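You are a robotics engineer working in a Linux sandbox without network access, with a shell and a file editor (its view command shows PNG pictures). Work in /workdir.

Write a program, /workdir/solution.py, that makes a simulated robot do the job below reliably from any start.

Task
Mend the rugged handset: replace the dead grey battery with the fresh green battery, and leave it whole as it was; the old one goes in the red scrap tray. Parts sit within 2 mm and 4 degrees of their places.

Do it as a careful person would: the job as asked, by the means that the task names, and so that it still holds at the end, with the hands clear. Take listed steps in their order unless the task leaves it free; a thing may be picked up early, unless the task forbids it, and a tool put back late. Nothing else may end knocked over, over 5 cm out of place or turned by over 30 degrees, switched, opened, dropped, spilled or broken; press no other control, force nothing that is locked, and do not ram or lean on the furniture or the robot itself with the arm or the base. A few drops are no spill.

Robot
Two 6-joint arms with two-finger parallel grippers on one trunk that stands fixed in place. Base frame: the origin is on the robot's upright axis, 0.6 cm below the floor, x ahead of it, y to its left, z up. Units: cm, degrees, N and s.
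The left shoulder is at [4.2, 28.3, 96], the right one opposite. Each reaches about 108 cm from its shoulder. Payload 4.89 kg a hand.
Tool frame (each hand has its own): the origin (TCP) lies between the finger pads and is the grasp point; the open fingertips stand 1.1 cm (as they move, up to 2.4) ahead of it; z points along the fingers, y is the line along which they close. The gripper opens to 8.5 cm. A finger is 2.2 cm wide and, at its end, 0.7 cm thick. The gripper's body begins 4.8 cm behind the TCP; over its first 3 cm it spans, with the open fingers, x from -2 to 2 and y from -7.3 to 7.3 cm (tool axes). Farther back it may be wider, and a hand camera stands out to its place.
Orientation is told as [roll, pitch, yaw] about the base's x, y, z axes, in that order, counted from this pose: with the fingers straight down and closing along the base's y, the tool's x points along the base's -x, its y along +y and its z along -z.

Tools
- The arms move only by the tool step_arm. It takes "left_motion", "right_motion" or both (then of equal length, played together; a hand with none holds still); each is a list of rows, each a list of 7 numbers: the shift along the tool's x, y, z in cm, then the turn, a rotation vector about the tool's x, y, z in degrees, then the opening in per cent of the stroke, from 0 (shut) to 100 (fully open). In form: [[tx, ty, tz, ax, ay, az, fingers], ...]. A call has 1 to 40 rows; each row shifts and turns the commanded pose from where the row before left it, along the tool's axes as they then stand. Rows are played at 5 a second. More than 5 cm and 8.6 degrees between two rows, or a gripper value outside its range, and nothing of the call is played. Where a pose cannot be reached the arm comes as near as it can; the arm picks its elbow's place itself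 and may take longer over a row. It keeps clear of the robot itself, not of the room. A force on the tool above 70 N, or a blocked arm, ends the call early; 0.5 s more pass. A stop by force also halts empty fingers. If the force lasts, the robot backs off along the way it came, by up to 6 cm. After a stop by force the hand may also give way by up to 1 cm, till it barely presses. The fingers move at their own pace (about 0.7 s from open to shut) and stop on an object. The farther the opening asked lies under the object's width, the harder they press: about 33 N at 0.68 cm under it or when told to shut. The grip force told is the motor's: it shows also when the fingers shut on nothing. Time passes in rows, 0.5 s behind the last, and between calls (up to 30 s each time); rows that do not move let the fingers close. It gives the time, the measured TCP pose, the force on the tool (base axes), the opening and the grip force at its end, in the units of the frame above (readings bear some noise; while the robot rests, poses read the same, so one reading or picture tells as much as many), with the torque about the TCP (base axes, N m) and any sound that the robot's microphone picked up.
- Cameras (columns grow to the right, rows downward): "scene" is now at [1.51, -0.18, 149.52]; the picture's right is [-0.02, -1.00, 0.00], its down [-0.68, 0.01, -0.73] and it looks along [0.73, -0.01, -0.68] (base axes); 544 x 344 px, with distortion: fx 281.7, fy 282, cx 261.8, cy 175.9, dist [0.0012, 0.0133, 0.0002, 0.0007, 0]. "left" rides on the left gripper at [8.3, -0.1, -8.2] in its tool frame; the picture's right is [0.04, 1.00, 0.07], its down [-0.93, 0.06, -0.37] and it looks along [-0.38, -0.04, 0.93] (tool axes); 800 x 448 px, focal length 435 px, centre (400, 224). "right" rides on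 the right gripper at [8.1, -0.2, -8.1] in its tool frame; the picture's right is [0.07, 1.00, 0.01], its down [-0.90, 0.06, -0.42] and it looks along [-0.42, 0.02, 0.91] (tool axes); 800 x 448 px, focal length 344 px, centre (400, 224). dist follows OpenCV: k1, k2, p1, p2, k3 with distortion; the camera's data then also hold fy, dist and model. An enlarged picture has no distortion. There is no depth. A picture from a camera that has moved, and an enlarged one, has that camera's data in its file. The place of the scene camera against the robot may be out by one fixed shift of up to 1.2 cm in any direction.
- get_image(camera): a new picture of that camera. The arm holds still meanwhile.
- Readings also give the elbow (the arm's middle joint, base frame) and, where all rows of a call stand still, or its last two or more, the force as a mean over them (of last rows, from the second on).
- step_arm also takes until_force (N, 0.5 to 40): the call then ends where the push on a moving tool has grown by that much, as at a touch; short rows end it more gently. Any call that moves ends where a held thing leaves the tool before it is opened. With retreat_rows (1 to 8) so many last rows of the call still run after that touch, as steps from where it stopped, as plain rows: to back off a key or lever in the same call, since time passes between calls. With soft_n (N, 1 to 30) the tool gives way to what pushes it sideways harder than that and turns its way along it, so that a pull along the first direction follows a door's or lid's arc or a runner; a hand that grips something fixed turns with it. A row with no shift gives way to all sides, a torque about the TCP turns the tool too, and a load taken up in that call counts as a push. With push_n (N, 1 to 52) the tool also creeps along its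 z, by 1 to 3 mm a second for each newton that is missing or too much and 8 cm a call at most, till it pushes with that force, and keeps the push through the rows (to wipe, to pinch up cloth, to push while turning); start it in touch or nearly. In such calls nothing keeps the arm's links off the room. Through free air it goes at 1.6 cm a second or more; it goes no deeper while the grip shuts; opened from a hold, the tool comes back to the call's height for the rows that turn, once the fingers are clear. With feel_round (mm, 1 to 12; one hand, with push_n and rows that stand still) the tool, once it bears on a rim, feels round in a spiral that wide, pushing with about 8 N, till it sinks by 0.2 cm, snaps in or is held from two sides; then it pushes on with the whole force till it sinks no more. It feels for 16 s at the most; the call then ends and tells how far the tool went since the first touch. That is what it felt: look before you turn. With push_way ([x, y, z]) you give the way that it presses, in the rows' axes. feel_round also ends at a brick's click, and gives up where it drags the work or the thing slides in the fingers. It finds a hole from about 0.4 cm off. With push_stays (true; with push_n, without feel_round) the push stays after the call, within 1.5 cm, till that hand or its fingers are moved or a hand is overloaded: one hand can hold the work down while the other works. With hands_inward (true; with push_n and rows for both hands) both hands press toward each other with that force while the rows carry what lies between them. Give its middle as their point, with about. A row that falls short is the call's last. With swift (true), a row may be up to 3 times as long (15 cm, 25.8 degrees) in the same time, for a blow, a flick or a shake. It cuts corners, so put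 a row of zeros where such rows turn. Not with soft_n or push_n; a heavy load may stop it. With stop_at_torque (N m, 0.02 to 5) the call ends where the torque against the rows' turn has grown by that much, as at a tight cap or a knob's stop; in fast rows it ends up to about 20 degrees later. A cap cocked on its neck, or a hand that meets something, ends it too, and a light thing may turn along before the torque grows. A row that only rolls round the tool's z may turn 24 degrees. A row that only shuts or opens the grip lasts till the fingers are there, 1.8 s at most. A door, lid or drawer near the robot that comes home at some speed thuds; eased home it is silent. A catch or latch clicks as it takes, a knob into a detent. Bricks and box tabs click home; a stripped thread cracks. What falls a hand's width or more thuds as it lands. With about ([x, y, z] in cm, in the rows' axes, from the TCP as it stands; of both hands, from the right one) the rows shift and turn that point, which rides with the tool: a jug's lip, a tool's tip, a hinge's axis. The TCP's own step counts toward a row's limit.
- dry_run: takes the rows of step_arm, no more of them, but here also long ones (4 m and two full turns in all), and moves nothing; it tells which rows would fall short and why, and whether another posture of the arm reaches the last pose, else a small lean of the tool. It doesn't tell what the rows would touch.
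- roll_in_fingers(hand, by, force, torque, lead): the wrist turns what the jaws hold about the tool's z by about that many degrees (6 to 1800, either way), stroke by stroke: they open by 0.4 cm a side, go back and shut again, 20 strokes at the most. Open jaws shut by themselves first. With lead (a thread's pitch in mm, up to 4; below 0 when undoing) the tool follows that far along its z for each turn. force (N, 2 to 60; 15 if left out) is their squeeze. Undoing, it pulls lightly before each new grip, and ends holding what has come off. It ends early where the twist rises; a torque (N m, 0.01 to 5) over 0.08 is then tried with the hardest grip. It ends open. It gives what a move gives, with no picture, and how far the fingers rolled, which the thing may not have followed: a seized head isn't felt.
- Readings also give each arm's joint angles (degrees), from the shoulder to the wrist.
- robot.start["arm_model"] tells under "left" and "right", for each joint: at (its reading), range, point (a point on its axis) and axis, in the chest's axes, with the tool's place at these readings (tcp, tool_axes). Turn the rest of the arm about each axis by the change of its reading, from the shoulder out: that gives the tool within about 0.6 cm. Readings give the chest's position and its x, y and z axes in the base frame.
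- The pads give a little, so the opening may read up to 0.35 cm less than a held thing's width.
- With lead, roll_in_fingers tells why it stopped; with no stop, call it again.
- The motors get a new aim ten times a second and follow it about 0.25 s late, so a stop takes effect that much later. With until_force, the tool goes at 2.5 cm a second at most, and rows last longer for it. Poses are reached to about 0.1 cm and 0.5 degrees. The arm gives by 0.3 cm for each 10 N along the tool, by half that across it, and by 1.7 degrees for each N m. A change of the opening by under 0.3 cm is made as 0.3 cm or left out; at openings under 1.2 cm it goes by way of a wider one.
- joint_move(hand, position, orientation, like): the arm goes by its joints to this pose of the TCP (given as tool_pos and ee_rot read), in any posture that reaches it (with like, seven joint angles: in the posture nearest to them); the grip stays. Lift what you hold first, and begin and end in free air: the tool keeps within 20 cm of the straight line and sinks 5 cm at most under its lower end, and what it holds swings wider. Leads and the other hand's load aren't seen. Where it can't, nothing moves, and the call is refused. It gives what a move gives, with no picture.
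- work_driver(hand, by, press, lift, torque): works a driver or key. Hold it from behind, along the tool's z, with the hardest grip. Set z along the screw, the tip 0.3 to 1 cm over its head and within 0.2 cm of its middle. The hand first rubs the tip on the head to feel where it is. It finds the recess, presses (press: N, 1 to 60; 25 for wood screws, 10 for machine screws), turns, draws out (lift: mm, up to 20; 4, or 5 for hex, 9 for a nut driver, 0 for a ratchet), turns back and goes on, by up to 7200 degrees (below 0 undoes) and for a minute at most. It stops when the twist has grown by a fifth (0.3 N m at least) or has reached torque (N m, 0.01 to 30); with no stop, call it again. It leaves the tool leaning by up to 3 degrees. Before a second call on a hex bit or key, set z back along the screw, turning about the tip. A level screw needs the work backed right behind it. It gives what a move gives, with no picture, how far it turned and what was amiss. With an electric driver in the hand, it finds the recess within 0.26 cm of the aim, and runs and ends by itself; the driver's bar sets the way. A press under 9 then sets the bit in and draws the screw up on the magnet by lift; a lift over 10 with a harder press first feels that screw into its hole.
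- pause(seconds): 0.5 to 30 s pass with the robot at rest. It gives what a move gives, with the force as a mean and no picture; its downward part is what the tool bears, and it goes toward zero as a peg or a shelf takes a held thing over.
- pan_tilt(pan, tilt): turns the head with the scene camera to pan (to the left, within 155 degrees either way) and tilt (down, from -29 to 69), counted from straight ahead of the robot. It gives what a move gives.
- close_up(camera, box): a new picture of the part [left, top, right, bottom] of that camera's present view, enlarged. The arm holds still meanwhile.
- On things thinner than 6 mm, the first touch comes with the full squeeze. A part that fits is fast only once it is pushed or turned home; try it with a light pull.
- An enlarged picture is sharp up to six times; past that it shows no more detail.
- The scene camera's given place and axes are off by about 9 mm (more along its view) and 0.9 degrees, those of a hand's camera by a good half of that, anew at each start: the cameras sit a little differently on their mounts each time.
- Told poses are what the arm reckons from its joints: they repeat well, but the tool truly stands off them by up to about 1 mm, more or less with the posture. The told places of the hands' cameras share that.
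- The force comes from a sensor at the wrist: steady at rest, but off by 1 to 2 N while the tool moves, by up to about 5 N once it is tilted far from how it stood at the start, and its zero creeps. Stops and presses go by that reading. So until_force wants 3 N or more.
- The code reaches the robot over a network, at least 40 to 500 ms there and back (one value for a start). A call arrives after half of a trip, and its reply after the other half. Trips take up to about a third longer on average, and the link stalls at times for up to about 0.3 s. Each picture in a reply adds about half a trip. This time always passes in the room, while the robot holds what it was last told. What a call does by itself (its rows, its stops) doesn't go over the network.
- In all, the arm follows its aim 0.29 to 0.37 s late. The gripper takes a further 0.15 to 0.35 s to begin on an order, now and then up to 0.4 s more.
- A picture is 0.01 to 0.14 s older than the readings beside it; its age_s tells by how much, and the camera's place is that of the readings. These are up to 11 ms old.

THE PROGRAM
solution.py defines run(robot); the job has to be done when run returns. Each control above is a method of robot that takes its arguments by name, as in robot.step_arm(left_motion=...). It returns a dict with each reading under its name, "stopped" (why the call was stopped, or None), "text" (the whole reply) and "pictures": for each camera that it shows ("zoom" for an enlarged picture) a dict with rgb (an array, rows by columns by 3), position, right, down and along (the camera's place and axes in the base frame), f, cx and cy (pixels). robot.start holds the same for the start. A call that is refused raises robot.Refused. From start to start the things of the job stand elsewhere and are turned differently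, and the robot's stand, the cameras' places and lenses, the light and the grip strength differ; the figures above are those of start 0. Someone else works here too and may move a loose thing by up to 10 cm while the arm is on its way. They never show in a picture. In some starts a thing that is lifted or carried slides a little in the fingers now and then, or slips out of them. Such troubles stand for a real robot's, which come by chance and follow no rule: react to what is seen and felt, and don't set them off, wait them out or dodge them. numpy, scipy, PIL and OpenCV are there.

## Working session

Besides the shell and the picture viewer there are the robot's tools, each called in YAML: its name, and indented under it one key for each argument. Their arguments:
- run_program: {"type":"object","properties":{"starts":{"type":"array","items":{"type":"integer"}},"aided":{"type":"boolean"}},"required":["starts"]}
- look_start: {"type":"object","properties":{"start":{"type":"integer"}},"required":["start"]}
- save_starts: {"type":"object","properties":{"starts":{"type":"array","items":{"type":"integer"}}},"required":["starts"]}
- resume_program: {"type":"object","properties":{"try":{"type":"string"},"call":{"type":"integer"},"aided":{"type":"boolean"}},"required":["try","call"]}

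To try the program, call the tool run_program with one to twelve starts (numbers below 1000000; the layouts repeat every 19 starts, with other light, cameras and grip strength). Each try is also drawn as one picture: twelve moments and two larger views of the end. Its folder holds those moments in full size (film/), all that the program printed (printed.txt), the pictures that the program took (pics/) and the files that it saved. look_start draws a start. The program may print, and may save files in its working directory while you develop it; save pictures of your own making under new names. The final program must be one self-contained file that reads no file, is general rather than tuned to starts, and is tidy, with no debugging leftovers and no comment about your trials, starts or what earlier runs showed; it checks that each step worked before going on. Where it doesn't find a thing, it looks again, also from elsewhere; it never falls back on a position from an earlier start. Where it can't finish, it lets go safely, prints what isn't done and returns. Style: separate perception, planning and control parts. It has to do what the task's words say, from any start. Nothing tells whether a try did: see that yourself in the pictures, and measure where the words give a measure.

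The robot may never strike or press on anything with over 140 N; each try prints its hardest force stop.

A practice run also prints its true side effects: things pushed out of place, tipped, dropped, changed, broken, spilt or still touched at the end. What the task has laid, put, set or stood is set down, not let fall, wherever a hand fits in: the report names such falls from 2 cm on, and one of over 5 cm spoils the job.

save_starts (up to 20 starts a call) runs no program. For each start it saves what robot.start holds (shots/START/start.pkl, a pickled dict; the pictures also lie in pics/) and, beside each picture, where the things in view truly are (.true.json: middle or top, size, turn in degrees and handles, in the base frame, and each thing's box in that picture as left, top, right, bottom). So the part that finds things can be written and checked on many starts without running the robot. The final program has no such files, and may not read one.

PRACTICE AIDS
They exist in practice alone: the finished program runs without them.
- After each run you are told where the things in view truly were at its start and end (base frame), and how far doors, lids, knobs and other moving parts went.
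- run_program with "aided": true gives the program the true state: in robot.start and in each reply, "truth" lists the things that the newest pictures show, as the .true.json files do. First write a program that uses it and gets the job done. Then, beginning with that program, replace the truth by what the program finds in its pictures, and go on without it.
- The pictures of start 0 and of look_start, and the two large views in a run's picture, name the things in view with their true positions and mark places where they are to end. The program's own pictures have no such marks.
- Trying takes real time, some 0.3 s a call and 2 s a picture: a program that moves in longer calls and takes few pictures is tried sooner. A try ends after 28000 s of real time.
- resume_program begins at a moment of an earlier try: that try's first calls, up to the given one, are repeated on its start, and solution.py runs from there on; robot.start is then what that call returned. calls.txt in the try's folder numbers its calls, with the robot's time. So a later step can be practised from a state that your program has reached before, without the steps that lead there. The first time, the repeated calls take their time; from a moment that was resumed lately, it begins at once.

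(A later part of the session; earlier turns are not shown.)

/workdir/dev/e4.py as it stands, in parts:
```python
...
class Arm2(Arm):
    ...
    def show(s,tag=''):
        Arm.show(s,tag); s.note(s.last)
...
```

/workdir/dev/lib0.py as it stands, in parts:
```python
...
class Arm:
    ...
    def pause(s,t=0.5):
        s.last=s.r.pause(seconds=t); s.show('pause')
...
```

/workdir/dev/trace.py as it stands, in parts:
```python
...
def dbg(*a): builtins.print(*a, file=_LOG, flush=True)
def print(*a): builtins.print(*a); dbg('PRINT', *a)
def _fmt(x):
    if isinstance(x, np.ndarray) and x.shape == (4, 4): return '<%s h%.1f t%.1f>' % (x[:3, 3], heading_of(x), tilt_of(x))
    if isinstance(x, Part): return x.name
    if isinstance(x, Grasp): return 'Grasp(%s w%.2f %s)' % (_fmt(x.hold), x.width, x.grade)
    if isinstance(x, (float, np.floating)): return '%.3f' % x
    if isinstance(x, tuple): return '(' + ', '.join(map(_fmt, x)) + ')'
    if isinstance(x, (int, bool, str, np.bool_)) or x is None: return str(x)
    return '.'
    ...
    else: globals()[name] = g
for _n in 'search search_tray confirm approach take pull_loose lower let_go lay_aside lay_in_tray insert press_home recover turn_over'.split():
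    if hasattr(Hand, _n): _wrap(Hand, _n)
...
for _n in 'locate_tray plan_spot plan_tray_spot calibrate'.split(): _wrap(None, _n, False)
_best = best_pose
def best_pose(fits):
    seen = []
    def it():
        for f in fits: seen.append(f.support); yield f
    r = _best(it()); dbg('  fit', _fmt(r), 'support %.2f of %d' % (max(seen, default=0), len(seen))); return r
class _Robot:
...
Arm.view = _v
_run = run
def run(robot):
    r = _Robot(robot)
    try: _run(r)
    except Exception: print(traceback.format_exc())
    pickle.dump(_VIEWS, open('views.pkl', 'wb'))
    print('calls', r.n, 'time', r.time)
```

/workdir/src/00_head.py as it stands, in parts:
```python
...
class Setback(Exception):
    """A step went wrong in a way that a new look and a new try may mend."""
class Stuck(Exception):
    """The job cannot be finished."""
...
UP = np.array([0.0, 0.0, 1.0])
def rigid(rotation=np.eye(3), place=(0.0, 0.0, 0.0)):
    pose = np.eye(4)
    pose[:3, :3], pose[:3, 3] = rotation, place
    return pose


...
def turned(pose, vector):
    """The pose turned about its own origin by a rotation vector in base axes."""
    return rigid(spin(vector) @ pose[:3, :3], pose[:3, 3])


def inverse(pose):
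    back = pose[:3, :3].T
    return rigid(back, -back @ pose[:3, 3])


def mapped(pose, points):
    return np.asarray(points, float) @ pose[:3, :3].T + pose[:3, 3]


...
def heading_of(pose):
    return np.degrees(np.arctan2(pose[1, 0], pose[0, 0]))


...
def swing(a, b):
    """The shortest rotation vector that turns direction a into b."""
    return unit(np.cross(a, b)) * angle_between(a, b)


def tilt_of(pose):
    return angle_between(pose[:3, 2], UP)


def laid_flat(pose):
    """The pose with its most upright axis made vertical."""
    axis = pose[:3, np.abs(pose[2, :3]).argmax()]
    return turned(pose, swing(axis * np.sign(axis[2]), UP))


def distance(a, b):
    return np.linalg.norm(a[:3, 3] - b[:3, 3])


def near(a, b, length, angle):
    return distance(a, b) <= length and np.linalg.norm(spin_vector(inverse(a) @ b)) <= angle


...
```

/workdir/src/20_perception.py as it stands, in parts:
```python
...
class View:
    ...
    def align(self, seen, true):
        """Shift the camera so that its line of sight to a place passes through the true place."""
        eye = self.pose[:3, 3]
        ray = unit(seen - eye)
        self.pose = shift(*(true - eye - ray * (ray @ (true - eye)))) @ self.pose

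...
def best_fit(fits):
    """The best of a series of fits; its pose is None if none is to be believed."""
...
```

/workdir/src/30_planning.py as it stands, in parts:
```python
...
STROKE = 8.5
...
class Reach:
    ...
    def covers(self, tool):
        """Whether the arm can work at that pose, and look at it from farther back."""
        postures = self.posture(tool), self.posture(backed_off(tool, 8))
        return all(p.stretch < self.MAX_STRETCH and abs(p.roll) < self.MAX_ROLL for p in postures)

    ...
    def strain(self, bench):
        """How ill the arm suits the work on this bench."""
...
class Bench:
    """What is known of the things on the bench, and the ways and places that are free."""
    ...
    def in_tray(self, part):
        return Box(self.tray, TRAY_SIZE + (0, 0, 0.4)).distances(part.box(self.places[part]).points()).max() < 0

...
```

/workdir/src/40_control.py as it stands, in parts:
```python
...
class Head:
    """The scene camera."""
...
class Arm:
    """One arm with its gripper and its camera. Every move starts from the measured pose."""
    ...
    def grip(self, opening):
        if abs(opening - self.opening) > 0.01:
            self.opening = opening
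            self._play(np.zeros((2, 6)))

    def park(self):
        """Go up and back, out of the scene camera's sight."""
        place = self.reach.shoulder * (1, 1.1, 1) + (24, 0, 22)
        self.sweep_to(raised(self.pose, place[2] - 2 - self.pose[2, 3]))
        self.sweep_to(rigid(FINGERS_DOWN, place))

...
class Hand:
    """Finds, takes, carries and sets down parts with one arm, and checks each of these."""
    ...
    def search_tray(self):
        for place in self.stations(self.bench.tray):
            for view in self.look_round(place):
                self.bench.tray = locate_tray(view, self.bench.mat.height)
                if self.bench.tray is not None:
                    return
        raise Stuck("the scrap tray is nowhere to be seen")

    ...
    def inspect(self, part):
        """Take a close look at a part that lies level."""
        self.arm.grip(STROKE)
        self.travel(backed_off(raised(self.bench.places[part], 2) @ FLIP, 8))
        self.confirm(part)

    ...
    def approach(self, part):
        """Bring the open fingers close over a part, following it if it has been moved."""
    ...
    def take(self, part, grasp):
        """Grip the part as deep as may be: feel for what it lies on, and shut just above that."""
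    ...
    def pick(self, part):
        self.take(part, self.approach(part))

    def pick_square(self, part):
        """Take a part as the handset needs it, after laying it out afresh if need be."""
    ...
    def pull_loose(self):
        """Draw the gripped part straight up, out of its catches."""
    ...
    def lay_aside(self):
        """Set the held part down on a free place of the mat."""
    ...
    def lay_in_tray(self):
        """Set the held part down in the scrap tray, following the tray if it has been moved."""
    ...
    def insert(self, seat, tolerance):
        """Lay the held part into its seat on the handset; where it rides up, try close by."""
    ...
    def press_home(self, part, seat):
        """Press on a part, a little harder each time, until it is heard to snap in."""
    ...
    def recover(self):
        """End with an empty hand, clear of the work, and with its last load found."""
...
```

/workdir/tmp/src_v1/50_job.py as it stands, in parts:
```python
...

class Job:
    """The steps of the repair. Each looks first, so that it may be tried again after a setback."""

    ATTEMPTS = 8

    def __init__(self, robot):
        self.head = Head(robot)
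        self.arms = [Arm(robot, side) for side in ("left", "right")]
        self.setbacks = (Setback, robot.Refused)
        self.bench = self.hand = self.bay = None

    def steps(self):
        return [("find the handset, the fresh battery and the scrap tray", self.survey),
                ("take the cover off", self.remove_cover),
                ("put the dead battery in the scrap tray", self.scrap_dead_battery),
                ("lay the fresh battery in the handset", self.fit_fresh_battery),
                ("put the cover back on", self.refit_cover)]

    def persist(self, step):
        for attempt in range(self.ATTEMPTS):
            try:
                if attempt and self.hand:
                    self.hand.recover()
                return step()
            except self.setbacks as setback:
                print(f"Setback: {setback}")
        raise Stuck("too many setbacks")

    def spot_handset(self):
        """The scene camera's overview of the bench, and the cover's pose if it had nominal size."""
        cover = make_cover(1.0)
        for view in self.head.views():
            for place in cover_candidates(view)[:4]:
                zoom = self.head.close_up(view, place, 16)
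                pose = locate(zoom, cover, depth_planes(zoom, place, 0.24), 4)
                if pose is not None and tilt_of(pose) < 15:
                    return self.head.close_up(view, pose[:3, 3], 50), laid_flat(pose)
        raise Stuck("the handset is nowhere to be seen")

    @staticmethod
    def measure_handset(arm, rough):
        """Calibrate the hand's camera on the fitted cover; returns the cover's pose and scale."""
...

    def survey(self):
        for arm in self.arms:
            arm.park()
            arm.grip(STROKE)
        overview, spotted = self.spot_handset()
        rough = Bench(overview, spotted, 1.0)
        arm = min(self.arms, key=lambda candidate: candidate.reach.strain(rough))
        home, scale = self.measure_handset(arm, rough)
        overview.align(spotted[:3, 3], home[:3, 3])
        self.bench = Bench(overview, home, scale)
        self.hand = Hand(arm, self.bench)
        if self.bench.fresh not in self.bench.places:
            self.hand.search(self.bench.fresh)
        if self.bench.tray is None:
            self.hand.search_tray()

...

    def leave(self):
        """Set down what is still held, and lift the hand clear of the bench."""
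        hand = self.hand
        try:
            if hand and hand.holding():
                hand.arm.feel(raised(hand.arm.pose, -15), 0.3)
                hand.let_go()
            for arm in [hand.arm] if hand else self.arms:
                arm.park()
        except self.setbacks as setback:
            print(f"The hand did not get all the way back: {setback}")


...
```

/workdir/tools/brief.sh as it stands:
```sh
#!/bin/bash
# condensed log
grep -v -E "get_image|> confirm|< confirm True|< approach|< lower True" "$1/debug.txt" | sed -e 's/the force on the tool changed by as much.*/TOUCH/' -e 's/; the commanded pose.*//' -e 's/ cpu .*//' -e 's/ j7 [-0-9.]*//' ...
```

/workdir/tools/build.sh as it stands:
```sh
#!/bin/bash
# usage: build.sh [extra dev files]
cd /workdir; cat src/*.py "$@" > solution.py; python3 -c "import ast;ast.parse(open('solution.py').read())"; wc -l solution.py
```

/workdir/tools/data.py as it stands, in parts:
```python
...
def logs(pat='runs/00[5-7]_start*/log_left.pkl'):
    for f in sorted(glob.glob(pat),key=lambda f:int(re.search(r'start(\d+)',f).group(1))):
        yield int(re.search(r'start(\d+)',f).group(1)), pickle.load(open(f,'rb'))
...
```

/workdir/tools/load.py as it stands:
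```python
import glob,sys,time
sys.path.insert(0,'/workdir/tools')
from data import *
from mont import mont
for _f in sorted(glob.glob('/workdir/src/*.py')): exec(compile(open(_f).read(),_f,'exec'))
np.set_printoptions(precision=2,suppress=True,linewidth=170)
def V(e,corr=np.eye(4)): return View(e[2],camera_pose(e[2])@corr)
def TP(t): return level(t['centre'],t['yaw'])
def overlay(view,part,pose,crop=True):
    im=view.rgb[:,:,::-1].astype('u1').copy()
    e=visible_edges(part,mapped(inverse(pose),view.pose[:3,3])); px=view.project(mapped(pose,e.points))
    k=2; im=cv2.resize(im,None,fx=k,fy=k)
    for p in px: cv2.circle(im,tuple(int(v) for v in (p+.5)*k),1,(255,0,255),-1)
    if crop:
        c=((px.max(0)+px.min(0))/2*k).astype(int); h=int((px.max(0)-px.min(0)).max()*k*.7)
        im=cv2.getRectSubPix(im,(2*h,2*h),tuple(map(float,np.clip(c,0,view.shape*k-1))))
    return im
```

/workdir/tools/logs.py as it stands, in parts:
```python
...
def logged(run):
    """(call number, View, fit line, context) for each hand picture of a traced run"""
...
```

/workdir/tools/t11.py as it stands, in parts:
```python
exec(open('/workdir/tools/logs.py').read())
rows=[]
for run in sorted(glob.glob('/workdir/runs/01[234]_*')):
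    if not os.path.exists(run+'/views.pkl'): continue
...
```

```bash
cd /workdir && python3 - <<'EOF'
J='src/50_job.py'
s=open(J).read()
a=s.index('class Job:'); b=s.index('    def spot_handset')
s=s[:a]+'''class Job:
    """The steps of the repair. Each does only what is left of it to do, so that all of them can
    be gone through again after a setback."""

    ATTEMPTS = 16

    def __init__(self, robot):
        self.head = Head(robot)
        self.arms = [Arm(robot, side) for side in ("left", "right")]
        self.setbacks = (Setback, robot.Refused)
        self.bench = self.hand = None
        self.bay_seen = False
        self.steps = {"find the handset, the fresh battery and the scrap tray": self.survey,
                      "take the cover off": self.remove_cover,
                      "put the dead battery in the scrap tray": self.scrap_dead_battery,
                      "lay the fresh battery in the handset": self.fit_fresh_battery,
                      "put the cover back on": self.refit_cover}
        self.undone = list(self.steps)

    def work(self):
        for attempt in range(self.ATTEMPTS):
            try:
                if attempt and self.hand:
                    self.hand.recover()
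                for number, step in enumerate(self.steps.values()):
                    self.undone = list(self.steps)[number:]
                    step()
                return
            except self.setbacks as setback:
                print(f"Setback: {setback}")
        raise Stuck("too many setbacks")

'''+s[b:]
a=s.index('    def survey(self):'); b=s.index('    def leave(self):')
s=s[:a]+'''    def map_bench(self):
        """Find the handset, choose the arm that suits its place, and measure it with that arm."""
        for arm in self.arms:
            arm.park()
            arm.grip(STROKE)
        overview, spotted = self.spot_handset()
        rough = Bench(overview, spotted, 1.0)
        arm = min(self.arms, key=lambda candidate: candidate.reach.strain(rough))
        home, scale = self.measure_handset(arm, rough)
        overview.align(spotted[:3, 3], home[:3, 3])
        self.bench = Bench(overview, home, scale)
        self.hand = Hand(arm, self.bench)

    def survey(self):
        if self.bench is None:
            self.map_bench()
        if self.bench.fresh not in self.bench.places:
            self.hand.search(self.bench.fresh)
        if self.bench.tray is None:
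            self.hand.search_tray()

    def remove_cover(self):
        bench, hand = self.bench, self.hand
        if bench.places[bench.cover][2, 3] > bench.mat.height + bench.cover.height:
            hand.pick(bench.cover)
            hand.pull_loose()
            hand.lay_aside()

    def scrap_dead_battery(self):
        bench, hand = self.bench, self.hand
        if bench.in_tray(bench.dead):
            return
        grasp = hand.approach(bench.dead)
        if not self.bay_seen and distance(bench.places[bench.dead], bench.bay) < 0.6:
            bench.bay = laid_flat(bench.places[bench.dead])
        self.bay_seen = True
        hand.take(bench.dead, grasp)
        hand.pull_loose()
        hand.lay_in_tray()
        if not bench.in_tray(bench.dead):
            raise Setback("the dead battery does not lie in the scrap tray")

    def fit_fresh_battery(self):
        bench, hand = self.bench, self.hand

        def seated():
            return near(bench.places[bench.fresh], bench.bay, 0.25, 2.5)

        if seated():
            hand.inspect(bench.fresh)
        if not seated():
            hand.pick_square(bench.fresh)
            hand.insert(bench.bay, 0.15)
        if not seated():
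            raise Setback("the fresh battery does not lie flat in its bay")

    def refit_cover(self):
        bench, hand = self.bench, self.hand
        hand.pick_square(bench.cover)
        hand.insert(bench.home, 0.28)
        hand.press_home(bench.cover, bench.home)
        if not near(bench.places[bench.cover], bench.home, 0.2, 2.5):
            raise Setback("the cover does not sit as it did")

'''+s[b:]
a=s.index('def run(robot):')
s=s[:a]+'''def run(robot):
    job = Job(robot)
    try:
        job.work()
        print("Done: the handset is whole with the fresh battery, and the dead one is in the tray.")
    except Exception as reason:
        print(f"Stopped: {reason}. Not done: {'; '.join(job.undone)}.")
    job.leave()
'''
open(J,'w').write(s)

T='dev/trace.py'
s=open(T).read()
s=s.replace('_best = best_pose\ndef best_pose(fits):','_best = best_fit\ndef best_fit(fits):').replace("dbg('  fit', _fmt(r),","dbg('  fit', _fmt(r.pose),")
s=s.replace("recover turn_over","recover inspect")
s=s.replace("_run = run\n","""_work = Job.work
def _w(self):
    try: _work(self)
    except Stuck: raise
    except Exception: print(traceback.format_exc()); raise
Job.work = _w
_run = run
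""")
open(T,'w').write(s)
EOF
cat > dev/fuzz2.py <<'EOF'


# ---- deliberate drops in the middle of the real job
FUZZ = {'dead battery': 2, 'fresh battery': 3, 'cover': 0}
_carry = Hand.carry
_rng = []
def carry(hand, goal):
    b, arm, part = hand.bench, hand.arm, hand.load
    if not _rng: _rng.append(np.random.default_rng(int(b.home[0, 3] * 1000)))
    rng = _rng[0]
    to_mat = traceback.extract_stack()[-2].name == 'lay_aside'
    if FUZZ[part.name] <= 0 or to_mat: return _carry(hand, goal)
    FUZZ[part.name] -= 1
    for _ in range(200):
        kind = rng.random()
        if kind < .5: frame, x, y = b.home, rng.uniform(-9, 11), rng.choice([-1, 1]) * rng.uniform(2, 4)
        elif kind < .7: frame, x, y = b.home, rng.choice([-1, 1]) * rng.uniform(7, 12), rng.uniform(-3, 3)
        elif kind < .85: frame, x, y = b.home, rng.uniform(-6, 6), rng.uniform(-2, 2)
        else: frame, x, y = b.tray, np.sign((b.home[:3, 3] - b.tray[:3, 3]) @ b.tray[:3, 0]) * rng.uniform(2.5, 7), rng.uniform(-4, 4)
        now = arm.pose @ hand.grasp.hold
        flat = turned(now, swing(now[:3, 2] * np.sign(-hand.grasp.hold[2, 2]), UP))
        flat = turned(flat, UP * (heading_of(b.home) - heading_of(flat) + rng.normal() * 40))
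        spot = rigid(flat[:3, :3], (*mapped(frame, (x, y, 0))[:2], b.mat.height + rng.uniform(4.5, 6)))
        if arm.reach.covers(spot @ inverse(hand.grasp.hold)): break
    _carry(hand, spot)
    arm.grip(min(hand.grasp.width + 1.5, STROKE))
    arm.robot.pause(seconds=0.5)
    raise Setback('FUZZ drop ' + part.name)
Hand.carry = carry
_search = Hand.search
def search(hand, part):
    _search(hand, part); print('found tilt %.0f' % tilt_of(hand.bench.places[part]))
Hand.search = search
EOF
tools/build.sh dev/trace.py dev/fuzz2.py
```

```text
1547 solution.py
```

run_program:
  starts: [21,22,23,25]
  aided: true

```text
start 21: the program ran to its end; ended at 519 s after 259 calls; force stops 0; side effects: none; picture: runs/017_start21/film.png
truly, at the start (base frame, cm): fresh green battery middle [44.9, 18.3, 75.0], turned -116.0 degrees; yellow battery cover middle [41.9, -4.0, 78.5], turned -90.0 degrees; cell tray top [38.4, -24.4, 74.9], turned -84.0 degrees; red scrap tray middle [38.4, -24.4, 75.8], turned -84.0 degrees; leaflet middle [66.6, -6.3, 87.1], turned -83.0 degrees; blue plug middle [43.0, 31.3, 75.1], turned -110.0 degrees; blue plug middle [49.3, 40.8, 75.1], turned -51.0 degrees; blue lead middle [35.1, 34.9, 74.7]; white plug middle [42.3, 44.0, 75.0], turned -158.0 degrees
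truly, at the end (base frame, cm): fresh green battery middle [41.9, -2.7, 78.3], turned -90.0 degrees; yellow battery cover middle [41.9, -4.0, 78.5], turned -90.0 degrees; dead grey battery middle [38.4, -24.4, 75.4], turned -85.0 degrees; cell tray top [38.4, -24.5, 74.9], turned -85.0 degrees; white lead middle [36.5, 52.5, 74.7]; white plug middle [42.3, 44.0, 75.0], turned -158.0 degrees
Setback: FUZZ drop dead battery
found tilt 13
Setback: stopped in row 8 (left hand): the held thing left the tool; the commanded pose is now the measured one
found tilt 14
Setback: FUZZ drop dead battery
found tilt 33
Setback: stopped in row 5 (left hand): the held thing left the tool; the commanded pose is now the measured one
found tilt 0
Setback: FUZZ drop fresh battery
found tilt 27
Setback: stopped in row 4 (left hand): the held thing left the tool; the commanded pose is now the measured one
found tilt 0
Done: the handset is whole with the fresh battery, and the dead one is in the tray.
calls 259 time 518.9

start 22: the program ran to its end; ended at 2791 s after 1151 calls; force stops 0; side effects: none; picture: runs/017_start22/film.png
truly, at the start (base frame, cm): fresh green battery middle [89.5, 9.2, 74.2], turned 26.0 degrees; yellow battery cover middle [73.1, -0.2, 77.7], turned -148.0 degrees; cell tray top [56.0, -9.5, 74.1], turned -162.0 degrees; leaflet middle [88.0, -24.5, 87.2], turned -151.0 degrees; red scrap tray middle [56.0, -9.5, 75.0], turned -162.0 degrees
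truly, at the end (base frame, cm): fresh green battery middle [62.3, -4.0, 76.1], turned -149.0 degrees; yellow battery cover middle [66.9, 10.6, 74.4], turned -148.0 degrees; dead grey battery middle [55.9, -9.6, 74.6], turned -72.0 degrees; cell tray top [56.0, -9.5, 74.1], turned -162.0 degrees
Setback: FUZZ drop dead battery
found tilt 180
Setback: FUZZ drop dead battery
found tilt 158
Setback: FUZZ drop fresh battery
found tilt 11
Setback: FUZZ drop fresh battery
found tilt 34
found tilt 34
found tilt 34
found tilt 34
found tilt 34
found tilt 34
found tilt 34
found tilt 34
Setback: the fresh battery is not where it was seen
found tilt 34
found tilt 34
found tilt 34
found tilt 34
found tilt 34
found tilt 34
found tilt 34
Setback: the fresh battery is not where it was seen
found tilt 34
found tilt 34
found tilt 34
found tilt 34
found tilt 34
found tilt 34
found tilt 34
Setback: the fresh battery is not where it was seen
found tilt 34
found tilt 34
found tilt 34
found tilt 34
found tilt 34
found tilt 34
found tilt 34
Setback: the fresh battery is not where it was seen
found tilt 34
found tilt 34
found tilt 34
found tilt 34
found tilt 34
found tilt 34
found tilt 34
Setback: the fresh battery is not where it was seen
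found tilt 34
found tilt 34
found tilt 34
found tilt 34
found tilt 34
found tilt 34
found tilt 34
Setback: the fresh battery is not where it was seen
found tilt 34
found tilt 34
found tilt 34
found tilt 34
found tilt 34
found tilt 34
found tilt 34
Setback: the fresh battery is not where it was seen
found tilt 34
found tilt 34
found tilt 34
found tilt 34
found tilt 34
found tilt 34
found tilt 34
Setback: the fresh battery is not where it was seen
found tilt 34
found tilt 34
found tilt 34
found tilt 34
found tilt 34
found tilt 34
found tilt 34
Setback: the fresh battery is not where it was seen
found tilt 34
found tilt 34
found tilt 34
found tilt 34
found tilt 34
found tilt 34
found tilt 34
Setback: the fresh battery is not where it was seen
found tilt 34
found tilt 34
found tilt 34
found tilt 34
found tilt 34
found tilt 34
found tilt 34
Setback: the fresh battery is not where it was seen
found tilt 34
found tilt 34
found tilt 34
found tilt 34
found tilt 34
found tilt 34
found tilt 34
Setback: the fresh battery is not where it was seen
Stopped: too many setbacks. Not done: lay the fresh battery in the handset; put the cover back on.
calls 1151 time 2790.7

start 23: the program ran to its end; ended at 620 s after 281 calls; force stops 0; side effects: none; picture: runs/017_start23/film.png
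truly, at the start (base frame, cm): fresh green battery middle [51.6, -1.1, 75.1], turned 29.0 degrees; yellow battery cover middle [42.4, 5.1, 78.4], turned -89.0 degrees; cell tray top [40.4, -16.4, 75.0], turned -94.0 degrees; leaflet middle [70.6, 10.6, 88.5], turned -95.0 degrees; blue plug middle [52.5, 37.4, 75.3], turned -122.0 degrees; blue lead middle [37.4, 39.3, 74.9]; blue plug middle [43.7, 44.7, 75.3], turned -89.0 degrees; red scrap tray middle [40.4, -16.4, 75.9], turned -94.0 degrees; white plug middle [48.3, 52.4, 75.2], turned -89.0 degrees
truly, at the end (base frame, cm): fresh green battery middle [42.4, 6.3, 78.3], turned -89.0 degrees; yellow battery cover middle [42.4, 5.1, 78.4], turned -89.0 degrees; dead grey battery middle [40.4, -16.4, 75.5], turned -93.0 degrees; cell tray top [40.4, -16.4, 75.0], turned -94.0 degrees; blue lead middle [37.4, 39.3, 74.9]; white lead middle [37.4, 54.7, 74.9]; blue plug middle [43.7, 44.7, 75.3], turned -89.0 degrees
Setback: FUZZ drop dead battery
found tilt 180
Setback: FUZZ drop dead battery
found tilt 142
Setback: FUZZ drop fresh battery
found tilt 20
Setback: FUZZ drop fresh battery
found tilt 23
Setback: FUZZ drop fresh battery
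found tilt 20
Done: the handset is whole with the fresh battery, and the dead one is in the tray.
calls 281 time 619.5

start 25: the program ran to its end; ended at 626 s after 299 calls; force stops 0; side effects: none; picture: runs/017_start25/film.png
truly, at the start (base frame, cm): fresh green battery middle [67.9, 17.8, 73.6], turned 15.0 degrees; yellow battery cover middle [64.2, 1.5, 77.0], turned -84.0 degrees; cell tray top [66.1, -17.3, 73.5], turned -70.0 degrees; red scrap tray middle [66.1, -17.3, 74.4], turned -70.0 degrees; blue plug middle [64.2, 37.7, 73.8], turned -148.0 degrees; blue lead middle [55.9, 40.3, 73.5]; blue plug middle [68.7, 40.5, 73.8], turned -101.0 degrees; leaflet middle [86.5, 9.1, 85.5], turned -75.0 degrees; white lead middle [51.5, 45.2, 73.4]; white plug middle [63.1, 47.0, 73.6], turned -99.0 degrees
truly, at the end (base frame, cm): fresh green battery middle [70.9, -7.3, 75.2], turned -108.0 degrees; yellow battery cover middle [53.3, 0.8, 73.8], turned -84.0 degrees; dead grey battery middle [66.1, -17.2, 74.0], turned -71.0 degrees; cell tray top [66.1, -17.3, 73.5], turned -70.0 degrees
Setback: FUZZ drop dead battery
found tilt 36
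Setback: FUZZ drop dead battery
found tilt 33
Setback: FUZZ drop fresh battery
found tilt 28
Setback: the fingers did not get down beside the fresh battery
Setback: the fingers did not get down beside the fresh battery
Setback: the fingers did not get down beside the fresh battery
Setback: the fingers did not get down beside the fresh battery
Setback: the fingers did not get down beside the fresh battery
Setback: the fingers did not get down beside the fresh battery
Setback: the fingers did not get down beside the fresh battery
Setback: the fingers did not get down beside the fresh battery
Setback: the fingers did not get down beside the fresh battery
Setback: the fingers did not get down beside the fresh battery
Setback: FUZZ drop fresh battery
Stopped: the fresh battery is nowhere to be seen. Not done: lay the fresh battery in the handset; put the cover back on.
calls 299 time 626.1
```

```bash
cd /workdir && tools/brief.sh runs/017_start22 | awk '/found tilt 34/{c++} c>=1&&c<3' | head -40; echo; tools/brief.sh runs/017_start25 | awk '/found tilt 28/{c++} c>=1' | grep -v -E "fit <|^> (recover|survey|remove|scrap|fit_)" | cut -c1-150 | head -60
```

```text
PRINT found tilt 34
> survey
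> remove_cover
> scrap_dead_battery
> fit_fresh_battery
> approach fresh battery
  < choose_grasp Grasp(<[0.   0.   1.83] h0.0 t180.0> w4.17 3)
   #147 289.9 l 2  [65.54, -1.54, 93.71] [-0.1, 0.2, -128.3] F [0.2, -0.2, -0.1] w 5.25
   #148 295.5 l 23  [58.35, -1.25, 85.2] [-26.5, -22.3, 30.9] F [1.3, -3.0, -0.3] w 5.25
  fit <[62.38 -4.07 75.96] h-148.8 t34.3> support 0.63 of 3
  < choose_grasp Grasp(<[0.   0.   1.83] h0.0 t180.0> w4.17 3)
   #150 297.8 l 6  [60.09, -3.26, 79.49] [-26.2, -22.7, 31.1] F [1.4, -2.6, -0.5] w 5.25
  fit None support 0.56 of 3
> search fresh battery
   #152 299.8 l 2  [60.1, -3.25, 79.5] [-26.2, -22.7, 31.1] F [1.4, -2.6, -0.3] w 8.5
   #153 302.3 l 8  [58.8, -4.77, 93.72] [0.0, -0.1, 11.8] F [0.4, -0.6, 0.3] w 8.5
   #155 305.7 l 12  [60.49, -1.0, 93.72] [-0.2, 0.0, -58.1] F [0.0, -0.9, -0.2] w 8.5
   #157 309.1 l 12  [64.63, -1.25, 93.76] [0.0, 0.1, -128.0] F [0.0, -0.7, -0.1] w 8.5
  fit <[62.28 -4.08 76.02] h-149.2 t33.8> support 0.77 of 42
PRINT found tilt 34
  < confirm False
  < choose_grasp Grasp(<[0.   0.   1.83] h0.0 t180.0> w4.17 3)
   #159 319.9 l 2  [64.63, -1.25, 93.77] [0.0, 0.1, -127.9] F [0.1, -0.6, -0.2] w 5.25
   #160 325.5 l 23  [58.38, -1.32, 85.19] [-26.1, -22.5, 30.5] F [1.6, -2.6, -0.2] w 5.25
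  fit <[62.36 -4.05 75.97] h-148.9 t34.1> support 0.64 of 3
  < choose_grasp Grasp(<[0.   0.   1.83] h0.0 t180.0> w4.17 3)
   #162 327.7 l 6  [60.12, -3.18, 79.5] [-26.0, -22.5, 31.4] F [0.8, -2.9, -0.5] w 5.25
  fit None support 0.56 of 3
> search fresh battery
   #164 329.6 l 2  [60.12, -3.19, 79.53] [-26.0, -22.5, 31.5] F [0.8, -2.9, -0.6] w 8.5
   #165 332.0 l 8  [58.74, -4.8, 93.68] [-0.2, -0.3, 11.7] F [0.3, -0.6, -0.1] w 8.5
   #167 335.4 l 12  [60.51, -1.03, 93.68] [-0.1, 0.0, -58.1] F [0.1, -0.6, -0.3] w 8.5
   #169 338.8 l 12  [64.54, -1.22, 93.68] [-0.2, 0.0, -128.3] F [0.1, -0.1, -0.1] w 8.5
  fit <[62.26 -4.08 76.01] h-149.2 t33.8> support 0.76 of 42

PRINT found tilt 28
> approach fresh battery
  < choose_grasp Grasp(<[1.52 0.   1.86] h0.0 t180.0> w4.06 2)
   #149 274.3 r 2  [61.67, -7.73, 93.15] [0.2, -0.4, -63.6] F [-0.6, -0.1, 0.2] w 5.04
   #150 278.4 r 16  [61.06, -11.72, 85.63] [0.8, -28.2, 31.0] F [0.0, 1.1, 0.4] w 5.04
  < choose_grasp Grasp(<[1.52 0.   1.86] h0.0 t180.0> w4.06 2)
   #152 280.6 r 6  [62.13, -11.14, 79.45] [1.3, -30.0, 31.8] F [0.3, 0.9, -0.1] w 5.04
> take fresh battery Grasp(<[1.52 0.   1.86] h0.0 t180.0> w4.06 2)
   #154 282.1 r 3 feel [62.51, -10.68, 78.53] [-0.1, -28.3, 31.6] F [-0.2, 0.5, 0.6] w 5.04
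   #155 284.4 r 15 feel [62.83, -10.5, 78.04] [-0.4, -28.3, 31.6] F [0.2, 1.1, 0.8] w 5.04 stopped in row 8 (right hand): TOUCH
PRINT Setback: the fingers did not get down beside the fresh battery
   #156 286.3 r 6  [60.58, -11.91, 85.7] [0.1, -28.6, 31.4] F [0.0, 1.4, -0.4] w 5.04
> approach fresh battery
  < choose_grasp Grasp(<[-1.52  0.    1.86] h180.0 t180.0> w4.06 2)
   #157 292.6 r 26  [58.8, -13.11, 83.75] [-0.1, 28.7, -148.4] F [0.2, 1.0, 0.4] w 5.04
  < choose_grasp Grasp(<[-1.52  0.    1.86] h180.0 t180.0> w4.06 2)
   #159 294.6 r 5  [61.88, -10.96, 79.62] [1.5, 30.4, -148.1] F [0.1, 0.8, 0.2] w 5.04
> take fresh battery Grasp(<[-1.52  0.    1.86] h180.0 t180.0> w4.06 2)
   #161 296.1 r 3 feel [62.53, -10.8, 78.64] [0.2, 29.4, -148.8] F [0.2, 0.7, 0.4] w 5.04
   #162 298.5 r 15 feel [62.88, -10.56, 78.03] [0.5, 29.4, -148.6] F [0.2, 1.2, 0.6] w 5.04 stopped in row 8 (right hand): TOUCH
PRINT Setback: the fingers did not get down beside the fresh battery
   #163 300.4 r 6  [58.38, -13.28, 84.22] [0.2, 29.1, -148.4] F [0.1, 0.8, 0.2] w 5.04
> approach fresh battery
  < choose_grasp Grasp(<[1.5  0.   2.54] h0.0 t165.0> w4.06 2)
   #164 306.7 r 26  [63.02, -10.47, 85.96] [-0.4, -14.2, 31.1] F [-0.7, 0.5, -0.1] w 5.04
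  < choose_grasp Grasp(<[1.5  0.   2.54] h0.0 t165.0> w4.06 2)
   #166 308.7 r 5  [62.8, -10.57, 80.23] [-0.1, -15.0, 31.5] F [0.0, 0.5, 0.5] w 5.04
> take fresh battery Grasp(<[1.5  0.   2.54] h0.0 t165.0> w4.06 2)
   #168 310.3 r 3 feel [63.12, -10.35, 79.19] [0.2, -14.5, 32.0] F [-0.2, 0.6, 0.3] w 5.04
   #169 313.5 r 16 feel [63.44, -10.13, 77.97] [-0.2, -14.4, 31.6] F [-0.5, 0.1, 1.3] w 5.04 stopped in row 13 (right hand): TOUCH
PRINT Setback: the fingers did not get down beside the fresh battery
   #170 315.4 r 6  [62.99, -10.47, 86.05] [0.2, -14.0, 31.5] F [0.3, 0.8, -0.1] w 5.04
> approach fresh battery
  < choose_grasp Grasp(<[-1.5   0.    2.54] h180.0 t165.0> w4.06 2)
   #171 321.7 r 26  [60.59, -11.98, 85.13] [-0.2, 14.2, -148.1] F [-0.2, 0.6, -0.1] w 5.04
  < choose_grasp Grasp(<[-1.5   0.    2.54] h180.0 t165.0> w4.06 2)
   #173 323.7 r 5  [62.93, -10.48, 80.25] [0.9, 14.5, -148.9] F [-0.4, 0.4, 0.4] w 5.04
> take fresh battery Grasp(<[-1.5   0.    2.54] h180.0 t165.0> w4.06 2)
   #175 325.3 r 3 feel [63.16, -10.39, 79.21] [-0.3, 13.7, -148.5] F [0.0, 0.3, 0.2] w 5.04
   #176 328.5 r 16 feel [63.41, -10.15, 77.96] [0.3, 13.4, -148.4] F [0.0, 0.7, 1.0] w 5.04 stopped in row 13 (right hand): TOUCH
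PRINT Setback: the fingers did not get down beside the fresh battery
   #177 330.4 r 6  [60.58, -11.92, 85.37] [0.2, 13.5, -148.4] F [0.0, 0.8, -0.5] w 5.04
> approach fresh battery
  < choose_grasp Grasp(<[1.44 0.   1.75] h0.0 t165.0> w4.06 2)
   #178 336.7 r 26  [58.82, -13.05, 84.12] [0.2, -43.6, 31.2] F [0.4, 1.4, 0.5] w 5.04
  < choose_grasp Grasp(<[1.44 0.   1.75] h0.0 t165.0> w4.06 2)
   #180 338.8 r 5  [61.18, -11.58, 79.06] [0.2, -43.6, 31.7] F [-0.1, 1.5, 0.2] w 5.04
> take fresh battery Grasp(<[1.44 0.   1.75] h0.0 t165.0> w4.06 2)
   #182 340.3 r 3 feel [61.76, -11.19, 78.21] [0.2, -43.6, 31.7] F [0.1, 1.5, 0.3] w 5.04
   #183 342.2 r 15 feel [62.04, -11.06, 77.97] [0.0, -43.6, 31.8] F [0.7, 1.4, 1.6] w 5.04 stopped in row 6 (right hand): TOUCH
PRINT Setback: the fingers did not get down beside the fresh battery
   #184 344.2 r 6  [58.27, -13.38, 84.75] [0.0, -43.6, 31.8] F [0.7, 1.3, 0.4] w 5.04
> approach fresh battery
  < choose_grasp Grasp(<[-1.44  0.    1.75] h180.0 t165.0> w4.06 2)
   #185 350.4 r 26  [56.93, -14.19, 82.22] [0.0, 43.5, -148.3] F [0.4, 1.3, 0.6] w 5.04
  < choose_grasp Grasp(<[-1.44  0.    1.75] h180.0 t165.0> w4.06 2)
   #187 352.5 r 5  [61.14, -11.59, 78.99] [0.4, 43.8, -148.4] F [0.2, 1.4, 0.7] w 5.04
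> take fresh battery Grasp(<[-1.44  0.    1.75] h180.0 t165.0> w4.06 2)
   #189 354.2 r 3 feel [61.7, -11.19, 78.27] [0.4, 43.8, -148.4] F [-0.1, 1.5, 0.2] w 5.04
   #190 356.3 r 15 feel [62.15, -10.97, 77.95] [0.5, 43.8, -148.4] F [0.4, 1.2, 1.2] w 5.04 stopped in row 7 (right hand): TOUCH
```

```bash
cd /workdir && cat > tools/show.py <<'EOF'
exec(open('/workdir/tools/logs.py').read())
# usage: show.py out run:call ...
ims=[]
for a in sys.argv[2:]:
    run,calls=a.split(':'); calls=list(map(int,calls.split(',')))
    for n,v,fit,ctx,part,scale in logged('/workdir/runs/'+run):
        if n in calls:
            im=np.uint8(v.rgb[:,:,::-1]).copy(); cv2.putText(im,'%s #%d'%(run,n),(5,20),0,.7,(255,0,255),2); ims.append(im)
cols=2
while len(ims)%cols: ims.append(ims[0]*0)
cv2.imwrite(sys.argv[1],np.vstack([np.hstack(ims[i:i+cols]) for i in range(0,len(ims),cols)]))
EOF
grep -n -A22 "FUZZ drop fresh" runs/017_start25/debug.txt | tail -24 | cut -c1-150; python3 tools/show.py tmp/a.png 017_start22:149,151 017_start25:151,153
```

```text
--
671:PRINT Setback: FUZZ drop fresh battery
672-> recover
673-   #254 470.6 r 6  [67.74, -4.4, 89.45] [-0.1, -0.5, 64.5] F [-0.4, 0.0, 0.2] w 5.52 j7 -43.9
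674-> search fresh battery
675-   #255 472.3 r 2  [67.84, -4.38, 89.45] [-0.1, -0.5, 64.5] F [-0.5, 0.1, 0.3] w 8.52 j7 -43.9
676-   #256 474.3 r 6  [66.37, -9.14, 93.13] [0.2, 0.1, 76.4] F [-0.2, 0.3, 0.4] w 8.52 j7 -59.1
677-   #257 get_image right
678-   #258 477.7 r 12  [63.6, -6.1, 93.13] [-0.1, -0.2, 6.0] F [0.0, 0.0, 0.2] w 8.52 j7 14.6
679-   #259 get_image right
680-   #260 481.2 r 12  [65.58, -2.4, 93.07] [-0.2, 0.0, -63.7] F [-0.5, -0.1, 0.7] w 8.52 j7 86.5
681-   #261 get_image right
682-  fit None support 0.22 of 42
683-   #262 495.6 r 21  [53.48, -3.05, 93.11] [-0.1, -0.3, 76.0] F [0.1, 0.2, 0.5] w 8.52 j7 -49.4
684-   #263 get_image right
685-   #264 499.1 r 12  [50.81, 0.08, 93.13] [-0.5, 0.1, 6.3] F [-0.3, -0.2, 0.4] w 8.52 j7 24.5
686-   #265 get_image right
687-   #266 502.6 r 12  [52.8, 3.68, 93.12] [-0.2, 0.2, -63.7] F [-0.4, 0.1, 0.1] w 8.52 j7 96.1
688-   #267 get_image right
689-  fit None support 0.31 of 42
690-   #268 517.2 r 21  [55.59, -22.95, 92.97] [0.1, -0.4, 76.1] F [-0.2, 0.0, 0.4] w 8.52 j7 -69.9
691-   #269 get_image right
692-   #270 520.6 r 12  [53.02, -19.85, 93.11] [-0.4, -0.1, 6.3] F [-0.2, 0.0, 0.6] w 8.52 j7 4.2
693-   #271 get_image right
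```

View /workdir/tmp/a.png

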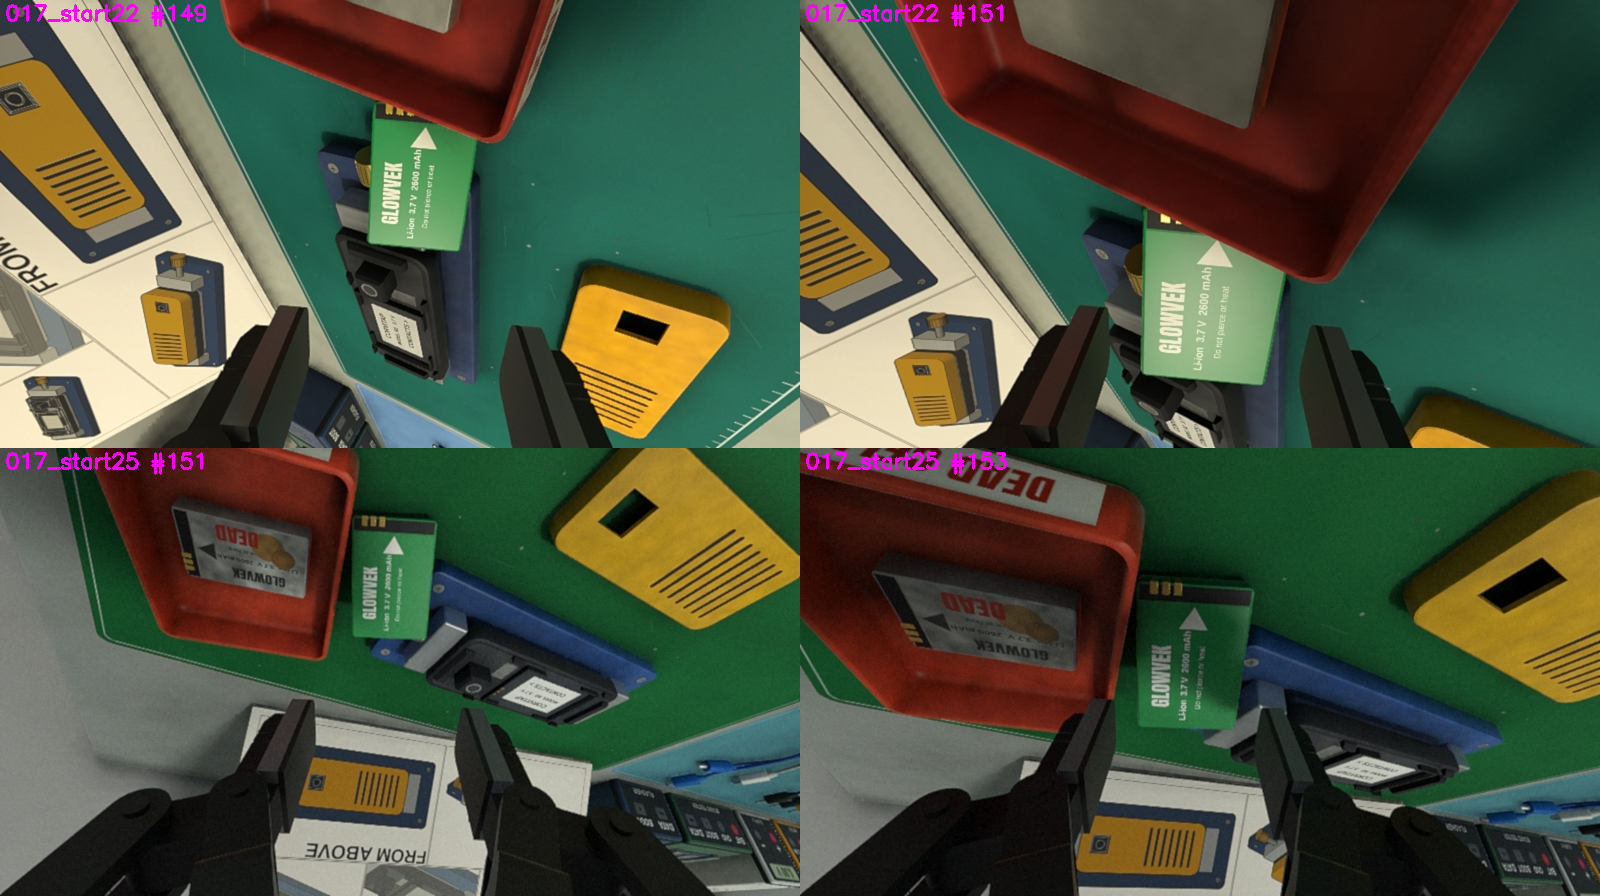

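```bash
cd /workdir && python3 tools/show.py tmp/a.png 017_start25:257,259,261; grep TRUE runs/017_start25/debug.txt | tail -3; grep -n -B3 -A3 "w 4.0" runs/017_start25/debug.txt | sed -n '/#24/p' | cut -c1-140 | head; grep "> take" runs/017_start25/debug.txt | tail -12
```

```text
          TRUE fresh green battery [70.9, -7.3, 75.2] -108.0 91
          TRUE dead grey battery [66.1, -17.2, 74.0] -71.0 0
          TRUE fresh green battery [70.9, -7.3, 75.2] -108.0 90
659-   #247 455.7 r 3 feel [53.5, -12.72, 76.95] [-0.2, -0.1, 51.3] F [-0.7, 0.4, 0.8] w 5.04 j7 -33.5
660-   #248 459.6 r 16 feel [53.41, -12.78, 75.24] [0.1, 0.2, 51.8] F [-0.2, 0.7, 1.4] w 5.08 j7 -34.0 stopped in row 16 (right hand): the f
661-   #249 460.7 r 2  [53.41, -12.81, 75.46] [0.2, 0.2, 51.8] F [0.0, 0.2, 0.5] w 5.04 j7 -34.1
> take fresh battery Grasp(<[1.52 0.   1.86] h0.0 t180.0> w4.06 2)
> take fresh battery Grasp(<[-1.52  0.    1.86] h180.0 t180.0> w4.06 2)
> take fresh battery Grasp(<[1.5  0.   2.54] h0.0 t165.0> w4.06 2)
> take fresh battery Grasp(<[-1.5   0.    2.54] h180.0 t165.0> w4.06 2)
> take fresh battery Grasp(<[1.44 0.   1.75] h0.0 t165.0> w4.06 2)
> take fresh battery Grasp(<[-1.44  0.    1.75] h180.0 t165.0> w4.06 2)
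> take fresh battery Grasp(<[-0.21  0.    2.49] h0.0 t140.0> w4.06 2)
> take fresh battery Grasp(<[1.52 0.   1.86] h0.0 t180.0> w4.06 2)
> take fresh battery Grasp(<[-0.38  0.    2.54] h0.0 t128.0> w4.06 2)
> take fresh battery Grasp(<[-1.52  0.    1.86] h180.0 t180.0> w4.06 2)
> take fresh battery Grasp(<[0.   0.   1.82] h90.0 t180.0> w6.09 2)
> take fresh battery Grasp(<[0.   0.   1.86] h0.0 t180.0> w4.06 3)
```

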